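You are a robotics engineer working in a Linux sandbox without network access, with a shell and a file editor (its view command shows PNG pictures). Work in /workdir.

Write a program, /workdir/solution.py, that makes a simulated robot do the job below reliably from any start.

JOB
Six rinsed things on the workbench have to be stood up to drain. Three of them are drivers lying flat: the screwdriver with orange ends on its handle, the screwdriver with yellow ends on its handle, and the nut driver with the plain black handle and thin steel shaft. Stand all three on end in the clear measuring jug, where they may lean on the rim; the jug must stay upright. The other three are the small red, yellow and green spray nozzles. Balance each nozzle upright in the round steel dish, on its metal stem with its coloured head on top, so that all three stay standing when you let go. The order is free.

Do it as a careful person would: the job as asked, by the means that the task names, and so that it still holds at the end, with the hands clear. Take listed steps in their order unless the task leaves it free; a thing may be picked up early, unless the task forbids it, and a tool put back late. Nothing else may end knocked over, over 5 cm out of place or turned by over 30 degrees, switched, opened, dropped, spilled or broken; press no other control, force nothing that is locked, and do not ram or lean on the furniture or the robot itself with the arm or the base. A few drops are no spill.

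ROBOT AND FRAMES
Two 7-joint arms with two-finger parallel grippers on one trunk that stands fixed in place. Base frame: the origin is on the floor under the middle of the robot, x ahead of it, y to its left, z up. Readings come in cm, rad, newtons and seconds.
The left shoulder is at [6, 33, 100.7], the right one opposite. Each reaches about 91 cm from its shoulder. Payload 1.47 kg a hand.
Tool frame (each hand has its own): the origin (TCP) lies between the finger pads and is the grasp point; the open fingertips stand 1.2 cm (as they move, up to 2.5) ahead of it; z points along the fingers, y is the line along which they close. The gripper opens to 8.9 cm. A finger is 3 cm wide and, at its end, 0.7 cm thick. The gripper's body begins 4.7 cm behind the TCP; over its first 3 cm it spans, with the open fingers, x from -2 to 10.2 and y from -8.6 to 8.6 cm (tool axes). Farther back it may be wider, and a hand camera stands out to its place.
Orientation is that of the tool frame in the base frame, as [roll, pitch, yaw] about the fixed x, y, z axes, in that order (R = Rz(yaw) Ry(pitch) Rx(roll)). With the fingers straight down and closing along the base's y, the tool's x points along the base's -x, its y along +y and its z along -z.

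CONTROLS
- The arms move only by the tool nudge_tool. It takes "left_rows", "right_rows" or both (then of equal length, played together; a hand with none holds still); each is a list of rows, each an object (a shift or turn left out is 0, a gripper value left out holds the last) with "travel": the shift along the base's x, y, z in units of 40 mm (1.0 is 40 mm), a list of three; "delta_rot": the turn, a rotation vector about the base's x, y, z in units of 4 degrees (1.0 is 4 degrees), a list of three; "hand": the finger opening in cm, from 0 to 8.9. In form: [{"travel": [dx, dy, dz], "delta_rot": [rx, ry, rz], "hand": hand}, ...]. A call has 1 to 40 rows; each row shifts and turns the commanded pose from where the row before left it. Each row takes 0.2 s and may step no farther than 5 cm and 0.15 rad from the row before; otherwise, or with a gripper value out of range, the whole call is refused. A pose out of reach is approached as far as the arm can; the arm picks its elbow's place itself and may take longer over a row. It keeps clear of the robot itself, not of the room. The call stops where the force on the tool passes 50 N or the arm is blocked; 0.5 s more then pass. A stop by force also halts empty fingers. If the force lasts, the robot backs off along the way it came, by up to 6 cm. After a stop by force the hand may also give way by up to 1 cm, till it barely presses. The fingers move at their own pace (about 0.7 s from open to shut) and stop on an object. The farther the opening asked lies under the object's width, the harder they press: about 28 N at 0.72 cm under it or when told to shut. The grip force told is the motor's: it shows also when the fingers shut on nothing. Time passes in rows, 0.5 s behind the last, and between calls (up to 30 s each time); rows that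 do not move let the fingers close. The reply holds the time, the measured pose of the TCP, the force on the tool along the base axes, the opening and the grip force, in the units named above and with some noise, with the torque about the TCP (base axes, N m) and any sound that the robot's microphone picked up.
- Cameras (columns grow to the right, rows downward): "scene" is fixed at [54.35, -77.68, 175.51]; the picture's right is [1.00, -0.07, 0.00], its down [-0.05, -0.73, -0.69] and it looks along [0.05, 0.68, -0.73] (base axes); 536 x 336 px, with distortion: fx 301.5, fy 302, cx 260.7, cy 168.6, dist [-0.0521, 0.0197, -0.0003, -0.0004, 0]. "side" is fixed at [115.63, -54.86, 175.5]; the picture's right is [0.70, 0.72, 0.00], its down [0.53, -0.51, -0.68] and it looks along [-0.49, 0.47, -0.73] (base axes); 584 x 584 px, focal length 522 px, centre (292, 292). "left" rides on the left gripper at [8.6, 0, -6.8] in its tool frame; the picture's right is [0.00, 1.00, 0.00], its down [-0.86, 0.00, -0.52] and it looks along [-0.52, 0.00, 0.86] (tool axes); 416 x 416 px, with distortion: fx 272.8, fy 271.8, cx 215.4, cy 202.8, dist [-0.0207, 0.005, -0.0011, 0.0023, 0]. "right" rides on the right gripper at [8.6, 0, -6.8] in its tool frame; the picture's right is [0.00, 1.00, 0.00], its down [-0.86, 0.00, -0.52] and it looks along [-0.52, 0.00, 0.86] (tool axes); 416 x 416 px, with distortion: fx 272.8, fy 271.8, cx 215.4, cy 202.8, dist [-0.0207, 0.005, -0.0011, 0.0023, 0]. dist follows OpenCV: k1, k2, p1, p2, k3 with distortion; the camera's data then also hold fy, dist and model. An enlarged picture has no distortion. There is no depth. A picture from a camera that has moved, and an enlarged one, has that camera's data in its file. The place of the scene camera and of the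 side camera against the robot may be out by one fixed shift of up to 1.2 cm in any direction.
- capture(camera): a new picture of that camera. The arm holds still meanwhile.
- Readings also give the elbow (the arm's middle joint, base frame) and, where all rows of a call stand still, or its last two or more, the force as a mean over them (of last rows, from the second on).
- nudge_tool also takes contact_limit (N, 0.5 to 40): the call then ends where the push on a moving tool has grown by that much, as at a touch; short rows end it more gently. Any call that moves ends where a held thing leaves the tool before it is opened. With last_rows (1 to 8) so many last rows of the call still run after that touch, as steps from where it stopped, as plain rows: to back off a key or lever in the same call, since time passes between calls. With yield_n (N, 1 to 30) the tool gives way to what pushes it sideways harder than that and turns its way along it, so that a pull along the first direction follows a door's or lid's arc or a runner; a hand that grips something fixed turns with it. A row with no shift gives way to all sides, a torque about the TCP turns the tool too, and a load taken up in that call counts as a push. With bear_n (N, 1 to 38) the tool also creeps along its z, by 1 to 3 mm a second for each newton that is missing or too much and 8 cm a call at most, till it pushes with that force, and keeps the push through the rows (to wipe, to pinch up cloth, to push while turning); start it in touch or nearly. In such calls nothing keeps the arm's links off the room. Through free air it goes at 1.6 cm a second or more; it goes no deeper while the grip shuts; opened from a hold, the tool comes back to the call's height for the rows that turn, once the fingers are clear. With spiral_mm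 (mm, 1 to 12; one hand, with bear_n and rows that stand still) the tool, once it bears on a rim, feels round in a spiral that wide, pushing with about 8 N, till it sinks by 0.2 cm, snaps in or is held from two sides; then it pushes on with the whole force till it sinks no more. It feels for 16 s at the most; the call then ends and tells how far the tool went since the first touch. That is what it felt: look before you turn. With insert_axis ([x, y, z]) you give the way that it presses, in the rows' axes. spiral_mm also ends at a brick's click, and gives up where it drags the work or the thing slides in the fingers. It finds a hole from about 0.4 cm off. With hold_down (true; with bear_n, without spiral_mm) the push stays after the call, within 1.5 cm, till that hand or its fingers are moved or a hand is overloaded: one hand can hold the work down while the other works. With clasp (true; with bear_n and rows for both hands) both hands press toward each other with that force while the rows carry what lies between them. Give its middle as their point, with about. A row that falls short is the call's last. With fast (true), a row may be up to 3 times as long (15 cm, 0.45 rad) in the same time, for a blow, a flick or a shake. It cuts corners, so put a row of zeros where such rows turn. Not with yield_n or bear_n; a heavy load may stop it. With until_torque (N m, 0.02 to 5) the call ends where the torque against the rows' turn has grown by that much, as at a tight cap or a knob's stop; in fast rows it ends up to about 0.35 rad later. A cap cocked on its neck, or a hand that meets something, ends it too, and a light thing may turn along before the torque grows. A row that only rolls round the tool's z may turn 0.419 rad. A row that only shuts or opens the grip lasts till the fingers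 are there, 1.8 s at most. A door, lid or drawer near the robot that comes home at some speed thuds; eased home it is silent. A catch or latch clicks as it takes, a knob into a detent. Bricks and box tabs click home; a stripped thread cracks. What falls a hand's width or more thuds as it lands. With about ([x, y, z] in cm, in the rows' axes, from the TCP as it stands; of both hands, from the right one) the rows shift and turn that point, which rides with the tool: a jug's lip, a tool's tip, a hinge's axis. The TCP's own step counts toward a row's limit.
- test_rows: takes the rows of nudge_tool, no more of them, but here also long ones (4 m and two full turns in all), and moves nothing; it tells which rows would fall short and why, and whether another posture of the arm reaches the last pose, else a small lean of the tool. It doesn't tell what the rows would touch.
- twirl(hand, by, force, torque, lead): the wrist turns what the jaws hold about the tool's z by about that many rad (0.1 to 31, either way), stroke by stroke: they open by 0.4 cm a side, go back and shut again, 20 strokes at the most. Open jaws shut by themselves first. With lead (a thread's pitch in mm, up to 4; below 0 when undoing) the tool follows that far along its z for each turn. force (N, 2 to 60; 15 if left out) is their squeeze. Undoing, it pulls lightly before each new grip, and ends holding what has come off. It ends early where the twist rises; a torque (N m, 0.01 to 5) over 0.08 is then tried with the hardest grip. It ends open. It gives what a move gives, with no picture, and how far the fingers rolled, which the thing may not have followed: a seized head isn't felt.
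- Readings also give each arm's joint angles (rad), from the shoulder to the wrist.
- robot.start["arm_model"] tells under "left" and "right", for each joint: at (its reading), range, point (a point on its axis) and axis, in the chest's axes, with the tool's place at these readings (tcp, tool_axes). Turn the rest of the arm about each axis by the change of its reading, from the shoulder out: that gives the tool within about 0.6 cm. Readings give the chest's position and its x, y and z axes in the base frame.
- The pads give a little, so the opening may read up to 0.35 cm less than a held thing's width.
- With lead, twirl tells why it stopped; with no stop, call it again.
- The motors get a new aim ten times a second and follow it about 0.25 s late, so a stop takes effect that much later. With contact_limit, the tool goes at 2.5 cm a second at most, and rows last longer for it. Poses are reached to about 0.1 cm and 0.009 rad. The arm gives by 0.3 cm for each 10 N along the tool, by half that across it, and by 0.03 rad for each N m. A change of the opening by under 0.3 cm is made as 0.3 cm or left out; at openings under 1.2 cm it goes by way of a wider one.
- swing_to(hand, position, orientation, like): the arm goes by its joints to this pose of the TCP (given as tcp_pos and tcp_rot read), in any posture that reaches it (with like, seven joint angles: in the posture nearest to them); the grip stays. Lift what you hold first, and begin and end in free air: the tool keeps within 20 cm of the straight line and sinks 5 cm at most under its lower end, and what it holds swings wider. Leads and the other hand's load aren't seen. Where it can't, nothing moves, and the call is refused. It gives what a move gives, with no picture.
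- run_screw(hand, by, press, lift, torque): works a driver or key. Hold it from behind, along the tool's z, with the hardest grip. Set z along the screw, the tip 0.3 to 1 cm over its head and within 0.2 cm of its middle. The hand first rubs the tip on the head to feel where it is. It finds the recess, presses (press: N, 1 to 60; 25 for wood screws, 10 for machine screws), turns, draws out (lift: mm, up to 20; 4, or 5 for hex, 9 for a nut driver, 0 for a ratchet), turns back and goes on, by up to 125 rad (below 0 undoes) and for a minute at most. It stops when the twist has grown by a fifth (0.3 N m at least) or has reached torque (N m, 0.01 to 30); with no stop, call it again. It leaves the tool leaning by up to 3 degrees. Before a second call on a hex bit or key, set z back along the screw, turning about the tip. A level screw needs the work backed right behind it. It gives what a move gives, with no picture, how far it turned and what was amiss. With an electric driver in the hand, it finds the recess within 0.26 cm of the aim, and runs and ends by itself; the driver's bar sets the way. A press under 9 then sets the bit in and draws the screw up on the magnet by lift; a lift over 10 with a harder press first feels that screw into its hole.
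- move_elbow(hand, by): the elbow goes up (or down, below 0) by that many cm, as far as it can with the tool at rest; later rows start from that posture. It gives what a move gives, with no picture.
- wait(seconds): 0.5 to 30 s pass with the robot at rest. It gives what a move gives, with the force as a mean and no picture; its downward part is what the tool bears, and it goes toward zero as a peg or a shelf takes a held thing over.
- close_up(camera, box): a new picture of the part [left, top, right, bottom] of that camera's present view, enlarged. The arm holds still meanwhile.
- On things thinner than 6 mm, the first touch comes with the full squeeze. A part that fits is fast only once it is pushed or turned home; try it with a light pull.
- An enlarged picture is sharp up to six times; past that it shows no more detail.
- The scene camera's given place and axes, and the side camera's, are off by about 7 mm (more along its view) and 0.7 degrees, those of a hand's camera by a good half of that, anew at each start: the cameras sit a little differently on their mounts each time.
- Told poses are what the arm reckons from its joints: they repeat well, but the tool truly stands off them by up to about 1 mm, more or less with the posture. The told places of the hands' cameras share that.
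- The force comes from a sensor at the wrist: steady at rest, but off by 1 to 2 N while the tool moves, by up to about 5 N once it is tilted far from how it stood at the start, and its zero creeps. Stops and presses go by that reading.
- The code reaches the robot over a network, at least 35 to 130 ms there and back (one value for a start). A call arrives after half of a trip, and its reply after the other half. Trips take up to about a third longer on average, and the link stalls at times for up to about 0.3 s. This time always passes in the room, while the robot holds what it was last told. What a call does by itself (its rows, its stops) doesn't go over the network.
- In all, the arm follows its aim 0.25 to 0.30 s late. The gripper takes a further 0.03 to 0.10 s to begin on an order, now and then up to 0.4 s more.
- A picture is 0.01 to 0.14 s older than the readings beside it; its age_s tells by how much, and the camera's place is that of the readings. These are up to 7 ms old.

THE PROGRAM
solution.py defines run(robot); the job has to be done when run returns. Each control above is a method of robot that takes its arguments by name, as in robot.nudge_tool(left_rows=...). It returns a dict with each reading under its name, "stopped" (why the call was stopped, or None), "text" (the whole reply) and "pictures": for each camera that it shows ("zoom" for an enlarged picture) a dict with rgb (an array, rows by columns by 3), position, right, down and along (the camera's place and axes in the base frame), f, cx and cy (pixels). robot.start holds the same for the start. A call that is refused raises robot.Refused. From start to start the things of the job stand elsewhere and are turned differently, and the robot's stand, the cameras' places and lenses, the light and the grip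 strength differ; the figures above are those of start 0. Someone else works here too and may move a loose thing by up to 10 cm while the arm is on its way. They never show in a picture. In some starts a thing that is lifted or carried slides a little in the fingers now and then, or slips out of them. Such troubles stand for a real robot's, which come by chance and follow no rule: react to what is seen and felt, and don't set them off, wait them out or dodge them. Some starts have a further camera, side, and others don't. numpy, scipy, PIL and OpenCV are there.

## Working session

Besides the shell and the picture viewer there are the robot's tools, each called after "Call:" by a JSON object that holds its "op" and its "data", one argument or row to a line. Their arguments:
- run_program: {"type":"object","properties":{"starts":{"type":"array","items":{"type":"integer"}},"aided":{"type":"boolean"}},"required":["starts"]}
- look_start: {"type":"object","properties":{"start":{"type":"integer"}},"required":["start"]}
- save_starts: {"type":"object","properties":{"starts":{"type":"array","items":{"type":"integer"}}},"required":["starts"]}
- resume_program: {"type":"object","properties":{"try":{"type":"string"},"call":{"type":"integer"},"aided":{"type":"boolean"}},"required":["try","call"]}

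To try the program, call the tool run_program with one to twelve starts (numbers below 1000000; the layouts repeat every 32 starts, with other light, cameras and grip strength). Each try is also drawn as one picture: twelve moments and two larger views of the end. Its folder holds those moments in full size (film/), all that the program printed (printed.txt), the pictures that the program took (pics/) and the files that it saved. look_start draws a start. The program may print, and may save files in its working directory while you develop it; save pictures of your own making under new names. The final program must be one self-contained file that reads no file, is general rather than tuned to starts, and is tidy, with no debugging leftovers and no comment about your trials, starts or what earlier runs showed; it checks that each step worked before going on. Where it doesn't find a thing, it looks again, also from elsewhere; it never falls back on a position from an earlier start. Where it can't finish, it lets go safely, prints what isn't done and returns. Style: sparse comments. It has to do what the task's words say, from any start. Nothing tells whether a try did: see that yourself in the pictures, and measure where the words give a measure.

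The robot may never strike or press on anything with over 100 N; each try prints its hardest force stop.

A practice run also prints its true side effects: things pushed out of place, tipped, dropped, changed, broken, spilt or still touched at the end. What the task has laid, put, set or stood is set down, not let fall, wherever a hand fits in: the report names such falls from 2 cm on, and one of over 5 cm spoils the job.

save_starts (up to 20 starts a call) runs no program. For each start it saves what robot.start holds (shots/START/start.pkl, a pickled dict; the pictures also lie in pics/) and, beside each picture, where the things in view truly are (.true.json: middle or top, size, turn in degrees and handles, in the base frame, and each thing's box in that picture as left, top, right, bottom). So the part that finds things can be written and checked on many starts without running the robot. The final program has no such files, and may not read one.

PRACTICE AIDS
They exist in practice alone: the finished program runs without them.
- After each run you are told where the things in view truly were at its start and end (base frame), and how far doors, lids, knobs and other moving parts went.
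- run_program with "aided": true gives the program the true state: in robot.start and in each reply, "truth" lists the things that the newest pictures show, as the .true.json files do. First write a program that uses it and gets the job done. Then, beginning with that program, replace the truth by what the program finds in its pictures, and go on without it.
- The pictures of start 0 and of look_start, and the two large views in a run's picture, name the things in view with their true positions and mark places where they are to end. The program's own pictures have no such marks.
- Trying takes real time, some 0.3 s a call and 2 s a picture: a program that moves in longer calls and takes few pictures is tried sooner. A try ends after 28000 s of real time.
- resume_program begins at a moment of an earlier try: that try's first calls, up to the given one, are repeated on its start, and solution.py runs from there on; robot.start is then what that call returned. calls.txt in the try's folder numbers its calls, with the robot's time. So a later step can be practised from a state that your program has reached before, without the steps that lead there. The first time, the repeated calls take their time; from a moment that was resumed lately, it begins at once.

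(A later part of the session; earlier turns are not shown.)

Call:
{"op": "run_program", "data": {
  "starts": [180,181,182,183,184,185,186,187,188,189,190,191]
}}

```text
start 180: the program ran to its end; ended at 647 s after 304 calls; force stops 0; side effects: none; picture: runs/031_start180/film.png
truly, at the start (base frame, cm): cross screwdriver middle [70.0, 24.0, 87.5], turned 0.0 degrees; measuring jug middle [71.0, 10.5, 93.2], turned -90.0 degrees; flat screwdriver middle [66.0, 43.1, 87.5], turned -11.0 degrees; nut driver middle [70.0, 36.0, 87.5], turned 0.0 degrees; spray nozzle middle [68.0, -43.6, 87.5], turned 74.0 degrees; steel parts dish middle [70.9, -9.1, 88.1], turned 11.0 degrees; spray nozzle middle [74.9, -45.2, 87.5], turned -24.0 degrees; spray nozzle middle [63.1, -58.4, 87.5], turned -67.0 degrees
truly, at the end (base frame, cm): cross screwdriver middle [73.6, 10.9, 96.5], turned 153.0 degrees; measuring jug middle [71.0, 10.5, 93.2], turned -90.0 degrees; flat screwdriver middle [69.8, 16.0, 96.9], turned -87.0 degrees; nut driver middle [68.0, 9.3, 97.6], turned 46.0 degrees; spray nozzle middle [71.4, -6.5, 88.9], turned 154.0 degrees; steel parts dish middle [70.9, -9.1, 88.1], turned 11.0 degrees; spray nozzle middle [74.1, -8.1, 88.9], turned -159.0 degrees; spray nozzle middle [68.8, -10.6, 88.9], turned -23.0 degrees
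truly, parts that move: on button slides from 0 (shut) to 4 (open) mm: -0 at the start, -0 to -0 on the way, -0 at the end; off button slides from 0 (shut) to 4 (open) mm: -0 at the start, -0 to -0 on the way, -0 at the end; wheel turns from 0 (shut) to 360 (open) degrees: -0 at the start, -0 to -0 on the way, -0 at the end; coupler sleeve slides from 0 (shut) to 5 (open) mm: -0 at the start, -0 to -0 on the way, -0 at the end; warning tag turns from 0 (shut) to 80 (open) degrees: -0 at the start, -0 to -0 on the way, -0 at the end; pressure knob turns from 0 (shut) to 330 (open) degrees: 0 at the start, 0 to 0 on the way, 0 at the end; torque setting grip turns from 0 (shut) to 300 (open) degrees: 0 at the start, 0 to 0 on the way, 0 at the end; motor fan turns from 0 (shut) to 360 (open) degrees: 0 at the start, 0 to 0 on the way, 0 at the end
yellow nozzle: it slipped out of the fingers
All six things stand.

start 181: the program ran to its end; ended at 653 s after 322 calls; force stops 0; side effects: none; picture: runs/031_start181/film.png
truly, at the start (base frame, cm): cross screwdriver middle [65.0, 19.0, 87.5], turned 0.0 degrees; measuring jug middle [62.8, 1.4, 93.2], turned -14.0 degrees; flat screwdriver middle [63.0, 27.7, 87.5], turned 7.0 degrees; nut driver middle [61.0, 42.6, 87.5], turned -146.0 degrees; spray nozzle middle [55.5, -20.6, 87.5], turned 72.0 degrees; steel parts dish middle [69.7, -17.0, 88.1], turned 94.0 degrees; spray nozzle middle [70.3, -28.2, 87.5], turned 117.0 degrees; spray nozzle middle [77.1, -28.2, 87.5], turned -96.0 degrees
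truly, at the end (base frame, cm): cross screwdriver middle [63.9, 0.0, 96.5], turned 142.0 degrees; measuring jug middle [62.8, 1.4, 93.2], turned -13.0 degrees; flat screwdriver middle [60.9, 4.8, 97.0], turned -107.0 degrees; nut driver middle [58.0, -0.1, 97.7], turned 47.0 degrees; spray nozzle middle [70.4, -14.2, 88.9], turned 131.0 degrees; steel parts dish middle [69.7, -17.0, 88.1], turned 94.0 degrees; spray nozzle middle [71.6, -19.1, 88.9], turned -13.0 degrees; spray nozzle middle [66.7, -17.5, 88.9], turned -45.0 degrees; coupler sleeve middle [86.8, 26.8, 120.9], slid to -0.0 (shut 0.0, open 0.5)
truly, parts that move: coupler sleeve slides from 0 (shut) to 5 (open) mm: -0 at the start, -0 to -0 on the way, -0 at the end; on button slides from 0 (shut) to 4 (open) mm: -0 at the start, -0 to -0 on the way, -0 at the end; off button slides from 0 (shut) to 4 (open) mm: -0 at the start, -0 to -0 on the way, -0 at the end; wheel turns from 0 (shut) to 360 (open) degrees: -0 at the start, -0 to -0 on the way, -0 at the end; warning tag turns from 0 (shut) to 80 (open) degrees: -0 at the start, -0 to -0 on the way, -0 at the end; pressure knob turns from 0 (shut) to 330 (open) degrees: 0 at the start, 0 to 0 on the way, 0 at the end; torque setting grip turns from 0 (shut) to 300 (open) degrees: 0 at the start, 0 to 0 on the way, 0 at the end; pliers handle turns from 0 (shut) to 24 (open) degrees: 16 at the start, 16 to 16 on the way, 16 at the end
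yellow screwdriver: the grip missed
All six things stand.

start 182: the program ran to its end; ended at 724 s after 348 calls; force stops 1, the hardest at 50 N; side effects: none; picture: runs/031_start182/film.png
truly, at the start (base frame, cm): cross screwdriver middle [70.0, 24.0, 87.5], turned 0.0 degrees; measuring jug middle [64.5, 11.6, 93.2], turned 178.0 degrees; flat screwdriver middle [70.0, 30.0, 87.5], turned 0.0 degrees; nut driver middle [66.7, 47.5, 87.5], turned -158.0 degrees; spray nozzle middle [60.4, -26.1, 87.5], turned 122.0 degrees; steel parts dish middle [77.1, -11.1, 88.1], turned -5.0 degrees; spray nozzle middle [66.1, -35.7, 87.5], turned 41.0 degrees; spray nozzle middle [75.8, -34.2, 87.5], turned -93.0 degrees
truly, at the end (base frame, cm): cross screwdriver middle [69.0, 10.7, 96.5], turned 155.0 degrees; measuring jug middle [64.5, 11.7, 93.2], turned 178.0 degrees; flat screwdriver middle [62.9, 9.3, 96.9], turned 46.0 degrees; nut driver middle [64.9, 15.3, 97.7], turned -83.0 degrees; spray nozzle middle [77.7, -13.8, 88.9], turned 102.0 degrees; steel parts dish middle [77.1, -11.1, 88.1], turned -5.0 degrees; spray nozzle middle [79.3, -9.6, 88.9], turned 77.0 degrees; spray nozzle middle [74.2, -10.5, 88.9], turned -133.0 degrees
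truly, parts that move: on button slides from 0 (shut) to 4 (open) mm: -0 at the start, -0 to -0 on the way, -0 at the end; wheel turns from 0 (shut) to 360 (open) degrees: -0 at the start, -0 to -0 on the way, -0 at the end; warning tag turns from 0 (shut) to 80 (open) degrees: -0 at the start, -0 to -0 on the way, -0 at the end; coupler sleeve slides from 0 (shut) to 5 (open) mm: -0 at the start, -0 to -0 on the way, -0 at the end; pressure knob turns from 0 (shut) to 330 (open) degrees: 0 at the start, 0 to 0 on the way, 0 at the end; torque setting grip turns from 0 (shut) to 300 (open) degrees: 0 at the start, 0 to 0 on the way, 0 at the end; motor fan turns from 0 (shut) to 360 (open) degrees: 0 at the start, 0 to 0 on the way, 0 at the end; test button slides from 0 (shut) to 3 (open) mm: -0 at the start, -0 to -0 on the way, -0 at the end
orange screwdriver: the fingers met something on the way down
All six things stand.

start 183: the program ran to its end; ended at 596 s after 276 calls; force stops 0; side effects: none; picture: runs/031_start183/film.png
truly, at the start (base frame, cm): cross screwdriver middle [70.0, 29.0, 87.5], turned 0.0 degrees; measuring jug middle [69.3, 10.2, 93.2], turned 14.0 degrees; flat screwdriver middle [70.0, 35.0, 87.5], turned 0.0 degrees; nut driver middle [70.0, 41.0, 87.5], turned 0.0 degrees; spray nozzle middle [76.6, -33.6, 87.5], turned -74.0 degrees; steel parts dish middle [64.7, -7.8, 88.1], turned 169.0 degrees; spray nozzle middle [81.0, -6.5, 87.5], turned 95.0 degrees; spray nozzle middle [63.8, -37.1, 87.5], turned 154.0 degrees
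truly, at the end (base frame, cm): cross screwdriver middle [65.2, 7.5, 96.3], turned 43.0 degrees; measuring jug middle [69.3, 10.2, 93.2], turned 14.0 degrees; flat screwdriver middle [70.7, 8.9, 97.0], turned 154.0 degrees; nut driver middle [67.2, 13.7, 97.6], turned -85.0 degrees; spray nozzle middle [65.2, -5.0, 88.9], turned 9.0 degrees; steel parts dish middle [64.7, -7.8, 88.1], turned 169.0 degrees; spray nozzle middle [67.0, -9.3, 88.9], turned 19.0 degrees; spray nozzle middle [62.2, -8.8, 88.9], turned -179.0 degrees
truly, parts that move: on button slides from 0 (shut) to 4 (open) mm: -0 at the start, -0 to -0 on the way, -0 at the end; wheel turns from 0 (shut) to 360 (open) degrees: -0 at the start, -0 to -0 on the way, -0 at the end; warning tag turns from 0 (shut) to 80 (open) degrees: -0 at the start, -0 to -0 on the way, -0 at the end; coupler sleeve slides from 0 (shut) to 5 (open) mm: -0 at the start, -0 to -0 on the way, -0 at the end; pressure knob turns from 0 (shut) to 330 (open) degrees: 0 at the start, 0 to 0 on the way, 0 at the end; torque setting grip turns from 0 (shut) to 300 (open) degrees: 0 at the start, 0 to 0 on the way, 0 at the end; off button slides from 0 (shut) to 4 (open) mm: -0 at the start, -0 to -0 on the way, -0 at the end; motor fan turns from 0 (shut) to 360 (open) degrees: 0 at the start, 0 to 0 on the way, 0 at the end
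All six things stand.

start 184: the program ran to its end; ended at 562 s after 273 calls; force stops 0; side effects: none; picture: runs/031_start184/film.png
truly, at the start (base frame, cm): cross screwdriver middle [70.0, 19.0, 87.5], turned 0.0 degrees; measuring jug middle [75.3, 3.0, 93.2], turned 175.0 degrees; flat screwdriver middle [70.0, 25.0, 87.5], turned 0.0 degrees; nut driver middle [68.1, 40.0, 87.5], turned 140.0 degrees; spray nozzle middle [66.6, -33.9, 87.5], turned -103.0 degrees; steel parts dish middle [75.9, -14.5, 88.1], turned 95.0 degrees; spray nozzle middle [74.8, -29.9, 87.5], turned 123.0 degrees; spray nozzle middle [70.1, -25.9, 87.5], turned -63.0 degrees
truly, at the end (base frame, cm): cross screwdriver middle [79.7, 1.9, 96.5], turned 156.0 degrees; measuring jug middle [75.3, 3.0, 93.2], turned 175.0 degrees; flat screwdriver middle [76.3, 6.8, 97.0], turned -120.0 degrees; nut driver middle [73.7, 0.8, 97.8], turned 49.0 degrees; spray nozzle middle [77.7, -16.5, 88.9], turned -147.0 degrees; steel parts dish middle [75.9, -14.5, 88.1], turned 95.0 degrees; spray nozzle middle [76.7, -12.0, 88.9], turned -165.0 degrees; spray nozzle middle [73.2, -14.6, 88.9], turned -54.0 degrees
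truly, parts that move: on button slides from 0 (shut) to 4 (open) mm: -0 at the start, -0 to -0 on the way, -0 at the end; off button slides from 0 (shut) to 4 (open) mm: -0 at the start, -0 to -0 on the way, -0 at the end; wheel turns from 0 (shut) to 360 (open) degrees: -0 at the start, -0 to -0 on the way, -0 at the end; coupler sleeve slides from 0 (shut) to 5 (open) mm: -0 at the start, -0 to -0 on the way, -0 at the end; torque setting grip turns from 0 (shut) to 300 (open) degrees: 0 at the start, 0 to 0 on the way, 0 at the end; pliers handle turns from 0 (shut) to 24 (open) degrees: 16 at the start, 16 to 16 on the way, 16 at the end; warning tag turns from 0 (shut) to 80 (open) degrees: -0 at the start, -0 to -0 on the way, -0 at the end; pressure knob turns from 0 (shut) to 330 (open) degrees: 0 at the start, 0 to 0 on the way, 0 at the end
All six things stand.

start 185: the program ran to its end; ended at 581 s after 274 calls; force stops 0; side effects: none; picture: runs/031_start185/film.png
truly, at the start (base frame, cm): cross screwdriver middle [70.0, 24.0, 87.5], turned 0.0 degrees; measuring jug middle [65.6, 9.2, 93.2], turned 47.0 degrees; flat screwdriver middle [70.0, 30.0, 87.5], turned 0.0 degrees; nut driver middle [67.3, 38.8, 87.5], turned -172.0 degrees; spray nozzle middle [62.1, -20.3, 87.5], turned 179.0 degrees; steel parts dish middle [74.7, -14.5, 88.1], turned 84.0 degrees; spray nozzle middle [78.6, -43.3, 87.5], turned -57.0 degrees; spray nozzle middle [71.8, -36.5, 87.5], turned -174.0 degrees
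truly, at the end (base frame, cm): cross screwdriver middle [64.1, 11.6, 96.4], turned -103.0 degrees; measuring jug middle [65.6, 9.2, 93.2], turned 47.0 degrees; flat screwdriver middle [67.5, 6.8, 97.0], turned 153.0 degrees; nut driver middle [60.9, 5.9, 97.6], turned 34.0 degrees; spray nozzle middle [76.6, -16.5, 88.9], turned 121.0 degrees; steel parts dish middle [74.7, -14.5, 88.1], turned 84.0 degrees; spray nozzle middle [75.1, -11.9, 88.9], turned 26.0 degrees; spray nozzle middle [72.2, -15.9, 88.9], turned -155.0 degrees
truly, parts that move: on button slides from 0 (shut) to 4 (open) mm: -0 at the start, -0 to -0 on the way, -0 at the end; wheel turns from 0 (shut) to 360 (open) degrees: -0 at the start, -0 to -0 on the way, -0 at the end; warning tag turns from 0 (shut) to 80 (open) degrees: -0 at the start, -0 to -0 on the way, -0 at the end; coupler sleeve slides from 0 (shut) to 5 (open) mm: -0 at the start, -0 to -0 on the way, -0 at the end; pressure knob turns from 0 (shut) to 330 (open) degrees: 0 at the start, 0 to 0 on the way, 0 at the end; torque setting grip turns from 0 (shut) to 300 (open) degrees: 0 at the start, 0 to 0 on the way, 0 at the end; off button slides from 0 (shut) to 4 (open) mm: -0 at the start, -0 to -0 on the way, -0 at the end; motor fan turns from 0 (shut) to 360 (open) degrees: 0 at the start, 0 to 0 on the way, 0 at the end
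All six things stand.

start 186: the program ran to its end; ended at 587 s after 278 calls; force stops 0; side effects: none; picture: runs/031_start186/film.png
truly, at the start (base frame, cm): cross screwdriver middle [75.0, 29.0, 87.5], turned 0.0 degrees; measuring jug middle [69.4, 14.3, 93.2], turned -81.0 degrees; flat screwdriver middle [75.0, 35.0, 87.5], turned 0.0 degrees; nut driver middle [69.7, 48.7, 87.5], turned 138.0 degrees; spray nozzle middle [86.1, -32.8, 87.5], turned 163.0 degrees; steel parts dish middle [68.6, -4.5, 88.1], turned 178.0 degrees; spray nozzle middle [73.6, -45.9, 87.5], turned 141.0 degrees; spray nozzle middle [66.7, -40.2, 87.5], turned 178.0 degrees
truly, at the end (base frame, cm): cross screwdriver middle [72.1, 15.0, 96.5], turned 161.0 degrees; measuring jug middle [69.4, 14.3, 93.2], turned -81.0 degrees; flat screwdriver middle [67.6, 19.5, 96.8], turned -80.0 degrees; nut driver middle [69.6, 12.7, 97.4], turned 155.0 degrees; spray nozzle middle [70.9, -2.6, 88.9], turned 158.0 degrees; steel parts dish middle [68.6, -4.5, 88.1], turned 178.0 degrees; spray nozzle middle [69.3, -7.1, 88.9], turned -109.0 degrees; spray nozzle middle [66.2, -3.4, 88.9], turned 175.0 degrees
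truly, parts that move: wheel turns from 0 (shut) to 360 (open) degrees: -0 at the start, -0 to -0 on the way, -0 at the end; warning tag turns from 0 (shut) to 80 (open) degrees: -0 at the start, -0 to -0 on the way, -0 at the end; torque setting grip turns from 0 (shut) to 300 (open) degrees: 0 at the start, 0 to 0 on the way, 0 at the end; on button slides from 0 (shut) to 4 (open) mm: -0 at the start, -0 to -0 on the way, -0 at the end; off button slides from 0 (shut) to 4 (open) mm: -0 at the start, -0 to -0 on the way, -0 at the end; coupler sleeve slides from 0 (shut) to 5 (open) mm: -0 at the start, -0 to -0 on the way, -0 at the end; pressure knob turns from 0 (shut) to 330 (open) degrees: 0 at the start, 0 to 0 on the way, 0 at the end
All six things stand.

start 187: the program ran to its end; ended at 564 s after 277 calls; force stops 0; side effects: none; picture: runs/031_start187/film.png
truly, at the start (base frame, cm): cross screwdriver middle [70.0, 29.0, 87.5], turned 0.0 degrees; measuring jug middle [63.8, 15.1, 93.2], turned 75.0 degrees; flat screwdriver middle [70.0, 35.0, 87.5], turned 0.0 degrees; nut driver middle [69.9, 54.8, 87.5], turned 170.0 degrees; spray nozzle middle [78.7, -29.3, 87.5], turned -15.0 degrees; steel parts dish middle [65.8, -10.6, 88.1], turned 128.0 degrees; spray nozzle middle [61.7, -33.6, 87.5], turned 66.0 degrees; spray nozzle middle [74.5, -34.1, 87.5], turned -112.0 degrees
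truly, at the end (base frame, cm): cross screwdriver middle [66.4, 13.4, 96.5], turned 151.0 degrees; measuring jug middle [63.8, 15.1, 93.2], turned 75.0 degrees; flat screwdriver middle [62.5, 17.4, 97.0], turned -98.0 degrees; nut driver middle [60.2, 11.4, 97.6], turned 50.0 degrees; spray nozzle middle [63.9, -8.8, 88.9], turned -57.0 degrees; steel parts dish middle [65.8, -10.6, 88.1], turned 128.0 degrees; spray nozzle middle [65.6, -13.6, 88.9], turned 147.0 degrees; spray nozzle middle [68.6, -9.7, 88.9], turned -91.0 degrees
truly, parts that move: on button slides from 0 (shut) to 4 (open) mm: -0 at the start, -0 to -0 on the way, -0 at the end; off button slides from 0 (shut) to 4 (open) mm: -0 at the start, -0 to -0 on the way, -0 at the end; wheel turns from 0 (shut) to 360 (open) degrees: -0 at the start, -0 to -0 on the way, -0 at the end; warning tag turns from 0 (shut) to 80 (open) degrees: -0 at the start, -0 to -0 on the way, -0 at the end; coupler sleeve slides from 0 (shut) to 5 (open) mm: -0 at the start, -0 to -0 on the way, -0 at the end; pressure knob turns from 0 (shut) to 330 (open) degrees: 0 at the start, 0 to 0 on the way, 0 at the end; torque setting grip turns from 0 (shut) to 300 (open) degrees: 0 at the start, 0 to 0 on the way, 0 at the end
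All six things stand.

start 188: the program ran to its end; ended at 567 s after 275 calls; force stops 0; side effects: none; picture: runs/031_start188/film.png
truly, at the start (base frame, cm): cross screwdriver middle [70.0, 29.0, 87.5], turned 0.0 degrees; measuring jug middle [68.0, 15.2, 93.2], turned 32.0 degrees; flat screwdriver middle [70.0, 35.0, 87.5], turned 0.0 degrees; nut driver middle [71.3, 47.7, 87.5], turned -46.0 degrees; spray nozzle middle [61.6, -12.3, 87.5], turned -115.0 degrees; steel parts dish middle [78.2, -3.2, 88.1], turned -1.0 degrees; spray nozzle middle [62.6, -25.3, 87.5], turned 171.0 degrees; spray nozzle middle [63.2, -17.1, 87.5], turned -159.0 degrees
truly, at the end (base frame, cm): cross screwdriver middle [64.0, 11.8, 96.3], turned 49.0 degrees; measuring jug middle [68.0, 15.2, 93.2], turned 32.0 degrees; flat screwdriver middle [65.8, 17.7, 96.8], turned -92.0 degrees; nut driver middle [70.2, 13.2, 97.8], turned 162.0 degrees; spray nozzle middle [78.5, -0.3, 88.9], turned -172.0 degrees; steel parts dish middle [78.2, -3.2, 88.1], turned -1.0 degrees; spray nozzle middle [80.2, -4.8, 88.9], turned -174.0 degrees; spray nozzle middle [75.2, -3.5, 88.9], turned -152.0 degrees
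truly, parts that move: on button slides from 0 (shut) to 4 (open) mm: -0 at the start, -0 to -0 on the way, -0 at the end; off button slides from 0 (shut) to 4 (open) mm: -0 at the start, -0 to -0 on the way, -0 at the end; wheel turns from 0 (shut) to 360 (open) degrees: -0 at the start, -0 to -0 on the way, -0 at the end; warning tag turns from 0 (shut) to 80 (open) degrees: -0 at the start, -0 to -0 on the way, -0 at the end; coupler sleeve slides from 0 (shut) to 5 (open) mm: -0 at the start, -0 to -0 on the way, -0 at the end; pressure knob turns from 0 (shut) to 330 (open) degrees: 0 at the start, 0 to 0 on the way, 0 at the end; torque setting grip turns from 0 (shut) to 300 (open) degrees: 0 at the start, 0 to 0 on the way, 0 at the end; motor fan turns from 0 (shut) to 360 (open) degrees: 0 at the start, 0 to 0 on the way, 0 at the end
All six things stand.

start 189: the program ran to its end; ended at 646 s after 295 calls; force stops 0; side effects: none; picture: runs/031_start189/film.png
truly, at the start (base frame, cm): cross screwdriver middle [60.6, 18.6, 87.5], turned 1.0 degrees; measuring jug middle [60.2, 3.5, 93.2], turned 85.0 degrees; flat screwdriver middle [65.0, 25.0, 87.5], turned 0.0 degrees; nut driver middle [63.7, 39.3, 87.5], turned -17.0 degrees; spray nozzle middle [53.7, -54.5, 87.5], turned 131.0 degrees; steel parts dish middle [61.3, -16.0, 88.1], turned -167.0 degrees; spray nozzle middle [75.5, -38.4, 87.5], turned -87.0 degrees; spray nozzle middle [59.7, -44.7, 87.5], turned 37.0 degrees
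truly, at the end (base frame, cm): cross screwdriver middle [62.6, 0.6, 96.5], turned 145.0 degrees; measuring jug middle [60.2, 3.5, 93.2], turned 86.0 degrees; flat screwdriver middle [59.8, 5.7, 96.9], turned -108.0 degrees; nut driver middle [56.5, 0.1, 97.7], turned 30.0 degrees; spray nozzle middle [61.7, -13.5, 88.9], turned -127.0 degrees; steel parts dish middle [61.3, -16.0, 88.1], turned -167.0 degrees; spray nozzle middle [58.4, -17.0, 88.9], turned -46.0 degrees; spray nozzle middle [63.4, -18.1, 88.9], turned 5.0 degrees; coupler sleeve middle [86.8, 26.8, 120.9], slid to -0.0 (shut 0.0, open 0.5)
truly, parts that move: coupler sleeve slides from 0 (shut) to 5 (open) mm: -0 at the start, -0 to -0 on the way, -0 at the end; wheel turns from 0 (shut) to 360 (open) degrees: -0 at the start, -0 to -0 on the way, -0 at the end; warning tag turns from 0 (shut) to 80 (open) degrees: -0 at the start, -0 to -0 on the way, -0 at the end; pressure knob turns from 0 (shut) to 330 (open) degrees: 0 at the start, 0 to 0 on the way, 0 at the end; torque setting grip turns from 0 (shut) to 300 (open) degrees: 0 at the start, 0 to 0 on the way, 0 at the end; pliers handle turns from 0 (shut) to 24 (open) degrees: 16 at the start, 16 to 16 on the way, 16 at the end; off button slides from 0 (shut) to 4 (open) mm: -0 at the start, -0 to -0 on the way, -0 at the end; motor fan turns from 0 (shut) to 360 (open) degrees: 0 at the start, 0 to 0 on the way, 0 at the end
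nut driver: the fingers met something on the way down
All six things stand.

start 190: the program ran to its end; ended at 677 s after 317 calls; force stops 0; side effects: none; picture: runs/031_start190/film.png
truly, at the start (base frame, cm): cross screwdriver middle [70.9, 26.1, 87.5], turned -21.0 degrees; measuring jug middle [65.7, 8.9, 93.2], turned -159.0 degrees; flat screwdriver middle [69.9, 45.6, 87.5], turned 165.0 degrees; nut driver middle [70.0, 36.0, 87.5], turned 0.0 degrees; spray nozzle middle [65.8, -29.6, 87.5], turned -81.0 degrees; steel parts dish middle [67.0, -14.9, 88.1], turned -100.0 degrees; spray nozzle middle [78.6, -30.7, 87.5], turned -144.0 degrees; spray nozzle middle [65.7, -58.5, 87.5], turned 52.0 degrees
truly, at the end (base frame, cm): cross screwdriver middle [66.5, 12.7, 96.4], turned -96.0 degrees; measuring jug middle [65.7, 8.9, 93.2], turned -159.0 degrees; flat screwdriver middle [64.1, 6.9, 96.9], turned 34.0 degrees; nut driver middle [70.4, 8.0, 97.8], turned 154.0 degrees; spray nozzle middle [67.4, -12.1, 88.9], turned -7.0 degrees; steel parts dish middle [67.0, -14.9, 88.1], turned -100.0 degrees; spray nozzle middle [68.6, -17.0, 88.9], turned -120.0 degrees; spray nozzle middle [64.0, -15.0, 88.9], turned 92.0 degrees
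truly, parts that move: on button slides from 0 (shut) to 4 (open) mm: -0 at the start, -0 to -0 on the way, -0 at the end; off button slides from 0 (shut) to 4 (open) mm: -0 at the start, -0 to -0 on the way, -0 at the end; wheel turns from 0 (shut) to 360 (open) degrees: -0 at the start, -0 to -0 on the way, -0 at the end; warning tag turns from 0 (shut) to 80 (open) degrees: -0 at the start, -0 to -0 on the way, -0 at the end; coupler sleeve slides from 0 (shut) to 5 (open) mm: -0 at the start, -0 to -0 on the way, -0 at the end; pressure knob turns from 0 (shut) to 330 (open) degrees: 0 at the start, 0 to 0 on the way, 0 at the end; torque setting grip turns from 0 (shut) to 300 (open) degrees: 0 at the start, 0 to 0 on the way, 0 at the end; motor fan turns from 0 (shut) to 360 (open) degrees: 0 at the start, 0 to 0 on the way, 0 at the end
yellow screwdriver: the fingers met something on the way down
All six things stand.

start 191: the program ran to its end; ended at 1185 s after 583 calls; force stops 0; side effects: spray nozzle was let fall 4 cm into its place; picture: runs/031_start191/film.png
truly, at the start (base frame, cm): cross screwdriver middle [70.0, 29.0, 87.5], turned 0.0 degrees; measuring jug middle [72.5, 11.8, 93.2], turned 83.0 degrees; flat screwdriver middle [70.0, 35.0, 87.5], turned 0.0 degrees; nut driver middle [63.5, 51.2, 87.5], turned -54.0 degrees; spray nozzle middle [68.5, -43.5, 87.5], turned 41.0 degrees; steel parts dish middle [74.0, -8.4, 88.1], turned -178.0 degrees; spray nozzle middle [61.5, -35.9, 87.5], turned 131.0 degrees; spray nozzle middle [78.1, -23.2, 87.5], turned -37.0 degrees
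truly, at the end (base frame, cm): cross screwdriver middle [75.0, 8.8, 96.5], turned -179.0 degrees; measuring jug middle [72.5, 11.8, 93.2], turned 84.0 degrees; flat screwdriver middle [71.4, 13.8, 96.8], turned -81.0 degrees; nut driver middle [69.4, 7.7, 97.7], turned 39.0 degrees; spray nozzle middle [70.5, -8.6, 88.9], turned -83.0 degrees; steel parts dish middle [74.0, -8.4, 88.1], turned -178.0 degrees; spray nozzle middle [74.3, -5.4, 88.9], turned 81.0 degrees; spray nozzle middle [75.9, -11.1, 88.9], turned -116.0 degrees
truly, parts that move: on button slides from 0 (shut) to 4 (open) mm: -0 at the start, -0 to -0 on the way, -0 at the end; off button slides from 0 (shut) to 4 (open) mm: -0 at the start, -0 to -0 on the way, -0 at the end; wheel turns from 0 (shut) to 360 (open) degrees: -0 at the start, -0 to -0 on the way, -0 at the end; warning tag turns from 0 (shut) to 80 (open) degrees: -0 at the start, -0 to -0 on the way, -0 at the end; coupler sleeve slides from 0 (shut) to 5 (open) mm: -0 at the start, -0 to -0 on the way, -0 at the end; pressure knob turns from 0 (shut) to 330 (open) degrees: 0 at the start, 0 to 0 on the way, 0 at the end; torque setting grip turns from 0 (shut) to 300 (open) degrees: 0 at the start, 0 to 0 on the way, 0 at the end; motor fan turns from 0 (shut) to 360 (open) degrees: 0 at the start, 0 to 0 on the way, 0 at the end
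orange screwdriver: the fingers met something on the way down
orange screwdriver: it slipped out of the fingers
yellow nozzle: it slipped out of the fingers
yellow nozzle: it slipped out of the fingers
green nozzle: it slipped out of the fingers
green nozzle: it slipped out of the fingers
green nozzle: another thing has fallen over and goes first
All six things stand.
```

View /workdir/runs/031_start191/film.png

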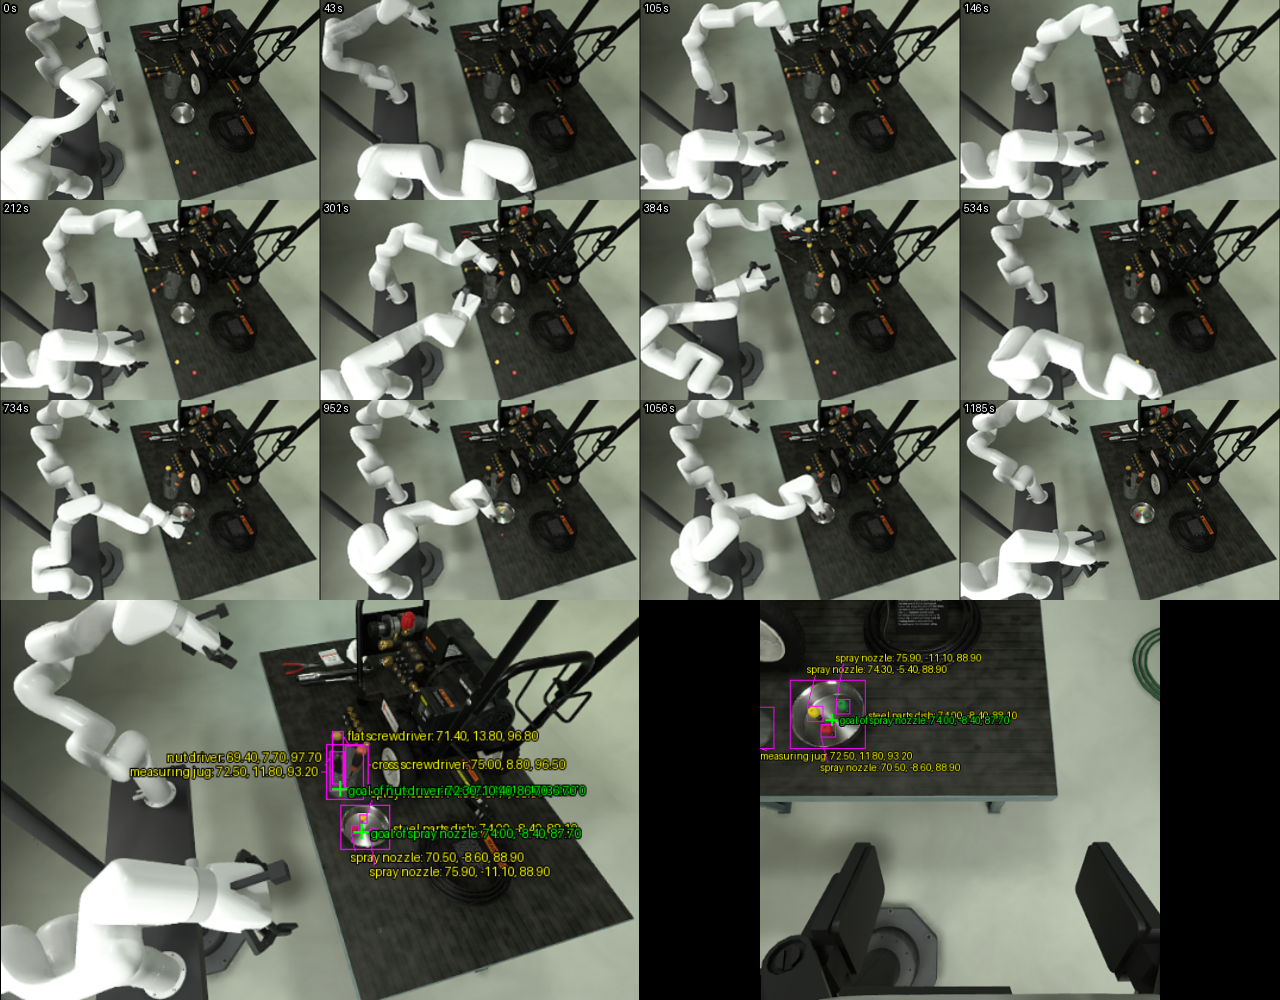

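```bash
cd /workdir/runs; cat 031_start191/printed.txt; ls 031_start191; ls 031_start191/pics | wc -l; head -5 031_start191/calls.txt; grep -n -i "stop\|force" 031_start182/calls.txt | head -20
```

```text
orange screwdriver: the fingers met something on the way down
orange screwdriver: it slipped out of the fingers
yellow nozzle: it slipped out of the fingers
yellow nozzle: it slipped out of the fingers
green nozzle: it slipped out of the fingers
green nozzle: it slipped out of the fingers
green nozzle: another thing has fallen over and goes first
All six things stand.
calls.txt
film
film.png
pics
printed.txt
solution.py
222
1 5.8 s nudge_tool
2 6.9 s wait
3 7.0 s capture
4 8.6 s wait
5 8.7 s capture
```

```bash
cd /workdir/runs; sed -n '300,583p' 031_start191/calls.txt | awk '{printf "%s:%s:%s ", $1,$2,$4} END {print ""}' | fold -w 220; ls 031_start191/pics | grep png | tr '\n' ' ' | fold -w 220
```

```text
300:680.1:nudge_tool 301:681.3:wait 302:681.4:capture 303:683.6:nudge_tool 304:684.7:wait 305:684.8:capture 306:687.2:nudge_tool 307:688.4:wait 308:688.5:capture 309:691.0:nudge_tool 310:692.1:wait 311:692.2:capture 312:
694.5:nudge_tool 313:695.6:wait 314:695.7:capture 315:699.0:nudge_tool 316:701.7:nudge_tool 317:702.9:wait 318:703.0:capture 319:705.5:nudge_tool 320:709.2:nudge_tool 321:710.5:nudge_tool 322:711.6:wait 323:713.4:test_ro
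ws 324:720.3:nudge_tool 325:721.6:nudge_tool 326:722.7:wait 327:728.7:nudge_tool 328:729.8:wait 329:730.9:nudge_tool 330:732.0:wait 331:734.2:nudge_tool 332:737.8:nudge_tool 333:741.9:nudge_tool 334:743.6:nudge_tool 335:
744.9:nudge_tool 336:746.0:wait 337:746.1:capture 338:747.9:nudge_tool 339:749.0:wait 340:749.1:capture 341:751.5:nudge_tool 342:753.0:nudge_tool 343:754.1:wait 344:754.2:capture 345:756.8:nudge_tool 346:760.2:nudge_tool
 347:761.5:nudge_tool 348:762.6:wait 349:764.1:test_rows 350:768.9:nudge_tool 351:770.1:wait 352:770.3:capture 353:772.7:nudge_tool 354:773.8:wait 355:779.6:nudge_tool 356:780.7:wait 357:781.8:nudge_tool 358:782.9:wait 3
59:785.4:nudge_tool 360:789.3:nudge_tool 361:790.6:nudge_tool 362:791.7:wait 363:791.8:capture 364:794.8:nudge_tool 365:795.9:wait 366:796.0:capture 367:798.0:nudge_tool 368:799.1:wait 369:799.3:capture 370:802.0:nudge_t
ool 371:803.1:wait 372:803.2:capture 373:805.3:nudge_tool 374:806.5:wait 375:806.6:capture 376:808.9:nudge_tool 377:810.6:nudge_tool 378:811.8:wait 379:811.9:capture 380:814.6:nudge_tool 381:818.1:nudge_tool 382:819.3:nu
dge_tool 383:820.5:wait 384:821.9:test_rows 385:825.5:nudge_tool 386:828.4:nudge_tool 387:830.2:nudge_tool 388:831.6:nudge_tool 389:832.8:wait 390:832.9:capture 391:835.0:nudge_tool 392:836.1:wait 393:836.3:capture 394:8
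38.4:nudge_tool 395:839.5:wait 396:839.7:capture 397:842.7:nudge_tool 398:843.8:wait 399:844.0:capture 400:846.0:nudge_tool 401:847.1:wait 402:847.3:capture 403:854.0:nudge_tool 404:856.7:nudge_tool 405:857.8:wait 406:85
8.0:capture 407:860.8:nudge_tool 408:865.0:nudge_tool 409:866.3:nudge_tool 410:867.4:wait 411:868.9:test_rows 412:871.0:nudge_tool 413:873.9:nudge_tool 414:875.8:nudge_tool 415:877.2:nudge_tool 416:878.4:wait 417:878.5:c
apture 418:880.9:nudge_tool 419:882.0:wait 420:882.2:capture 421:883.9:nudge_tool 422:885.1:wait 423:885.2:capture 424:888.9:nudge_tool 425:890.6:nudge_tool 426:891.7:wait 427:891.8:capture 428:894.2:nudge_tool 429:895.4
:wait 430:895.5:capture 431:897.3:nudge_tool 432:898.4:wait 433:898.6:capture 434:900.7:nudge_tool 435:901.9:wait 436:902.0:capture 437:903.5:nudge_tool 438:904.7:wait 439:904.8:capture 440:912.4:nudge_tool 441:914.8:nud
ge_tool 442:916.0:wait 443:916.1:capture 444:918.7:nudge_tool 445:922.1:nudge_tool 446:923.2:nudge_tool 447:924.3:wait 448:926.0:test_rows 449:930.7:nudge_tool 450:932.0:nudge_tool 451:933.1:wait 452:939.1:nudge_tool 453
:940.2:wait 454:941.3:nudge_tool 455:942.4:wait 456:944.7:nudge_tool 457:949.0:nudge_tool 458:950.7:nudge_tool 459:951.8:wait 460:951.9:capture 461:953.7:nudge_tool 462:954.9:wait 463:955.0:capture 464:959.9:nudge_tool 4
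65:964.2:nudge_tool 466:965.4:wait 467:965.6:capture 468:968.2:nudge_tool 469:971.6:nudge_tool 470:972.9:nudge_tool 471:974.0:wait 472:975.5:test_rows 473:983.6:nudge_tool 474:984.9:nudge_tool 475:986.0:wait 476:991.7:nu
dge_tool 477:992.8:wait 478:993.9:nudge_tool 479:995.0:wait 480:997.3:nudge_tool 481:999.2:nudge_tool 482:1001.5:nudge_tool 483:1002.7:nudge_tool 484:1003.9:wait 485:1004.0:capture 486:1005.8:nudge_tool 487:1006.9:wait 4
88:1007.0:capture 489:1011.6:nudge_tool 490:1013.2:nudge_tool 491:1014.4:wait 492:1014.5:capture 493:1017.1:nudge_tool 494:1020.5:nudge_tool 495:1021.6:nudge_tool 496:1022.7:wait 497:1024.2:test_rows 498:1027.3:nudge_too
l 499:1028.4:wait 500:1028.5:capture 501:1031.1:nudge_tool 502:1032.2:wait 503:1038.3:nudge_tool 504:1039.5:wait 505:1040.5:nudge_tool 506:1041.7:wait 507:1044.3:nudge_tool 508:1046.4:nudge_tool 509:1047.8:nudge_tool 510
:1048.9:wait 511:1049.0:capture 512:1051.2:nudge_tool 513:1052.3:wait 514:1052.5:capture 515:1054.5:nudge_tool 516:1055.6:wait 517:1055.7:capture 518:1058.0:nudge_tool 519:1059.1:wait 520:1059.2:capture 521:1061.2:nudge_
tool 522:1062.4:wait 523:1062.5:capture 524:1069.3:nudge_tool 525:1072.0:nudge_tool 526:1073.2:wait 527:1073.3:capture 528:1075.8:nudge_tool 529:1079.3:nudge_tool 530:1080.6:nudge_tool 531:1081.7:wait 532:1083.0:test_row
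s 533:1086.3:nudge_tool 534:1087.5:nudge_tool 535:1088.7:wait 536:1093.7:nudge_tool 537:1094.8:wait 538:1095.9:nudge_tool 539:1097.0:wait 540:1099.3:nudge_tool 541:1102.5:nudge_tool 542:1103.8:nudge_tool 543:1104.9:wait 
544:1105.1:capture 545:1106.8:nudge_tool 546:1108.0:wait 547:1108.1:capture 548:1112.1:nudge_tool 549:1116.2:nudge_tool 550:1117.3:wait 551:1117.5:capture 552:1120.0:nudge_tool 553:1123.5:nudge_tool 554:1124.8:nudge_tool
 555:1125.9:wait 556:1127.6:test_rows 557:1134.3:nudge_tool 558:1135.4:wait 559:1135.5:capture 560:1138.1:nudge_tool 561:1139.3:wait 562:1145.1:nudge_tool 563:1146.2:wait 564:1147.3:nudge_tool 565:1148.4:wait 566:1150.9:
nudge_tool 567:1154.6:nudge_tool 568:1159.2:nudge_tool 569:1161.2:nudge_tool 570:1162.4:wait 571:1162.5:capture 572:1168.5:nudge_tool 573:1172.0:nudge_tool 574:1173.3:nudge_tool 575:1174.5:wait 576:1174.6:capture 577:117
6.5:nudge_tool 578:1177.7:wait 579:1177.8:capture 580:1179.6:nudge_tool 581:1180.7:wait 582:1180.8:capture 583:1184.6:nudge_tool 
000_left.png 000_right.png 000_scene.png 000_side.png 004_left.png 006_left.png 010_right.png 012_right.png 016_right.png 021_left.png 024_left.png 029_right.png 033_right.png 037_right.png 040_right.png 046_left.png 050
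_left.png 059_left.png 070_left.png 073_left.png 081_left.png 088_right.png 098_left.png 101_left.png 107_left.png 121_left.png 128_left.png 135_right.png 142_right.png 146_right.png 164_left.png 167_left.png 174_left.pn
g 180_right.png 188_right.png 193_right.png 210_left.png 214_left.png 220_left.png 227_right.png 234_right.png 238_right.png 255_right.png 258_right.png 261_right.png 266_right.png 274_right.png 286_right.png 289_right.p
ng 292_right.png 295_right.png 298_right.png 303_right.png 315_right.png 318_right.png 321_right.png 324_right.png 327_right.png 331_right.png 344_right.png 347_right.png 350_right.png 353_right.png 357_right.png 361_rig
ht.png 381_right.png 384_right.png 388_right.png 396_right.png 408_right.png 411_right.png 414_right.png 417_right.png 420_right.png 424_right.png 436_right.png 439_right.png 442_right.png 445_right.png 448_right.png 453
_right.png 464_right.png 467_right.png 470_right.png 474_right.png 477_right.png 480_right.png 483_right.png 487_right.png 491_right.png 509_right.png 512_right.png 516_right.png 535_right.png 538_right.png 542_right.png
 550_right.png 561_right.png 564_right.png 568_right.png 571_right.png 574_right.png 578_right.png 595_right.png 598_right.png 603_right.png 611_right.png 623_left.png 629_right.png 632_right.png 635_right.png 
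```

```bash
cd /workdir; grep -n "^class \|^def \|    def " solution.py | sed -n '95,220p'
```

```text
732:    def reading(self, key):
735:    def pose(self):
738:    def call(self, control, **arguments):
749:    def rest(self, seconds=0.5):
752:    def look(self):
757:    def grip(self, opening):
763:    def rows(self, poses):
767:    def follow(self, poses, touch=None):
773:    def is_at(self, p, R):
777:    def line(self, p, R=None, step=2.0, touch=None):
787:    def postures(self, goal):
793:    def reaches(self, poses):
798:    def can_swing(self, way):
804:    def swing(self, start, goal):
814:    def balls(self):
818:    def body(self, q, balls):
823:    def room(self, scene, start, goal, other):
830:    def route(self, scene, start, goal, other):
835:        def rate(a, b):
841:        def beside(q):
858:    def settle(self, scene, q, other):
867:    def travel(self, scene, goal, other):
885:    def low_paths(self, scene, p, R, start, goal):
912:    def can_follow(self, scene, q, poses, other):
923:    def carry(self, scene, p, R, goal, other):
947:def in_tool(thing, p, R):
952:def in_base(held, p, R):
956:def upright(held, azimuth):
963:def clearance(scene, balls, p, R, away, skip):
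968:def reach(scene, arm, p, R, away, cost=0.0):
984:def best_goal(scene, arm, options, room):
998:def clear_grips(scene, name, options):
1018:def reachable(scene, arm, grips):
1024:def lying_grips(scene, name, options):
1036:def standing_grips(scene, arm, name):
1053:def jug_goal(scene, arm, name, held, standing, avoid=()):
1072:    def room(p, R, away):
1080:def dish_goal(scene, arm, name, held, standing):
1087:    def corner_goal(head, later):
1088:        def room(p, R, away):
1109:def watch_goal(scene, arm, busy, R):
1125:def loose_grips(scene, arm, name):
1146:def free_places(scene, name, span, standing=False):
1165:def standing_move(scene, arm, name, span):
1179:def turning_move(scene, arm, name, span):
1183:    def spins(R, target, yaw):
1205:def roomier_slides(scene, arm, name, span):
1220:def sliding_move(scene, arm, name, span):
1237:def raking_move(scene, arm, name, span):
1266:def crossing(sights):
1273:class Survey:
1276:    def __init__(self, robot):
1281:    def other(self, arm):
1284:    def by_reach(self, point):
1287:    def go(self, arm, q):
1291:    def park(self, arm):
1295:    def look_around(self, arm, enough):
1309:    def find_bench(self):
1323:    def prepare(self):
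1344:    def look_down(self, point, height, aside=0.0, arms=None):
1360:    def sweep(self, stations, height):
1365:    def sight_vessel(self, view, name):
1375:    def record(self, views, names=EVERYTHING, sought=None):
1403:    def move_vessel(self, name, pose, exact):
1413:    def heads(self, view, name):
1430:    def nearby(self, point):
1433:    def locate(self, name):
1450:    def measure(self, name, hint):
1459:    def count_standing(self, view):
1473:    def sight_heads(self, point, names):
1490:    def measure_nozzles(self, point, names):
1507:    def inspect(self, vessel):
1517:class Job(Survey):
1520:    def __init__(self, robot):
1524:    def goal(self, arm, name, held, avoid=()):
1529:    def plan(self, name, limit=np.inf):
1545:    def insist(self, seen, name, place):
1551:    def check_place(self, arm, name):
1569:    def check_vessel(self, view, name):
1580:    def close_on(self, arm, name, pick, opening):
1593:    def take(self, arm, name, pick, opening):
1601:    def carry(self, arm, goal, away):
1604:    def set_down(self, arm, goal, early, late):
1613:    def let_go(self, arm):
1620:    def lay_down(self, arm, goal):
1626:    def lift_over(self, name, arm, grip, pick, goal):
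1630:    def slide(self, name, arm, grip, pick, goal):
1640:    def turn_round(self, name):
1650:    def make_room(self, name):
1658:    def see_held(self, arm, watcher, goal):
1675:    def stand_driver(self, name, arm, grip, pick, goal):
1711:    def stand_nozzle(self, name, arm, grip, pick, goal):
1724:    def stand(self, name):
1744:    def free_hand(self, arm):
1760:    def attempt(self, step, name):
1771:    def order(self, names):
1786:    def span(self, vessel):
1793:    def work(self):
1799:        def left():
1811:def run(robot):
```

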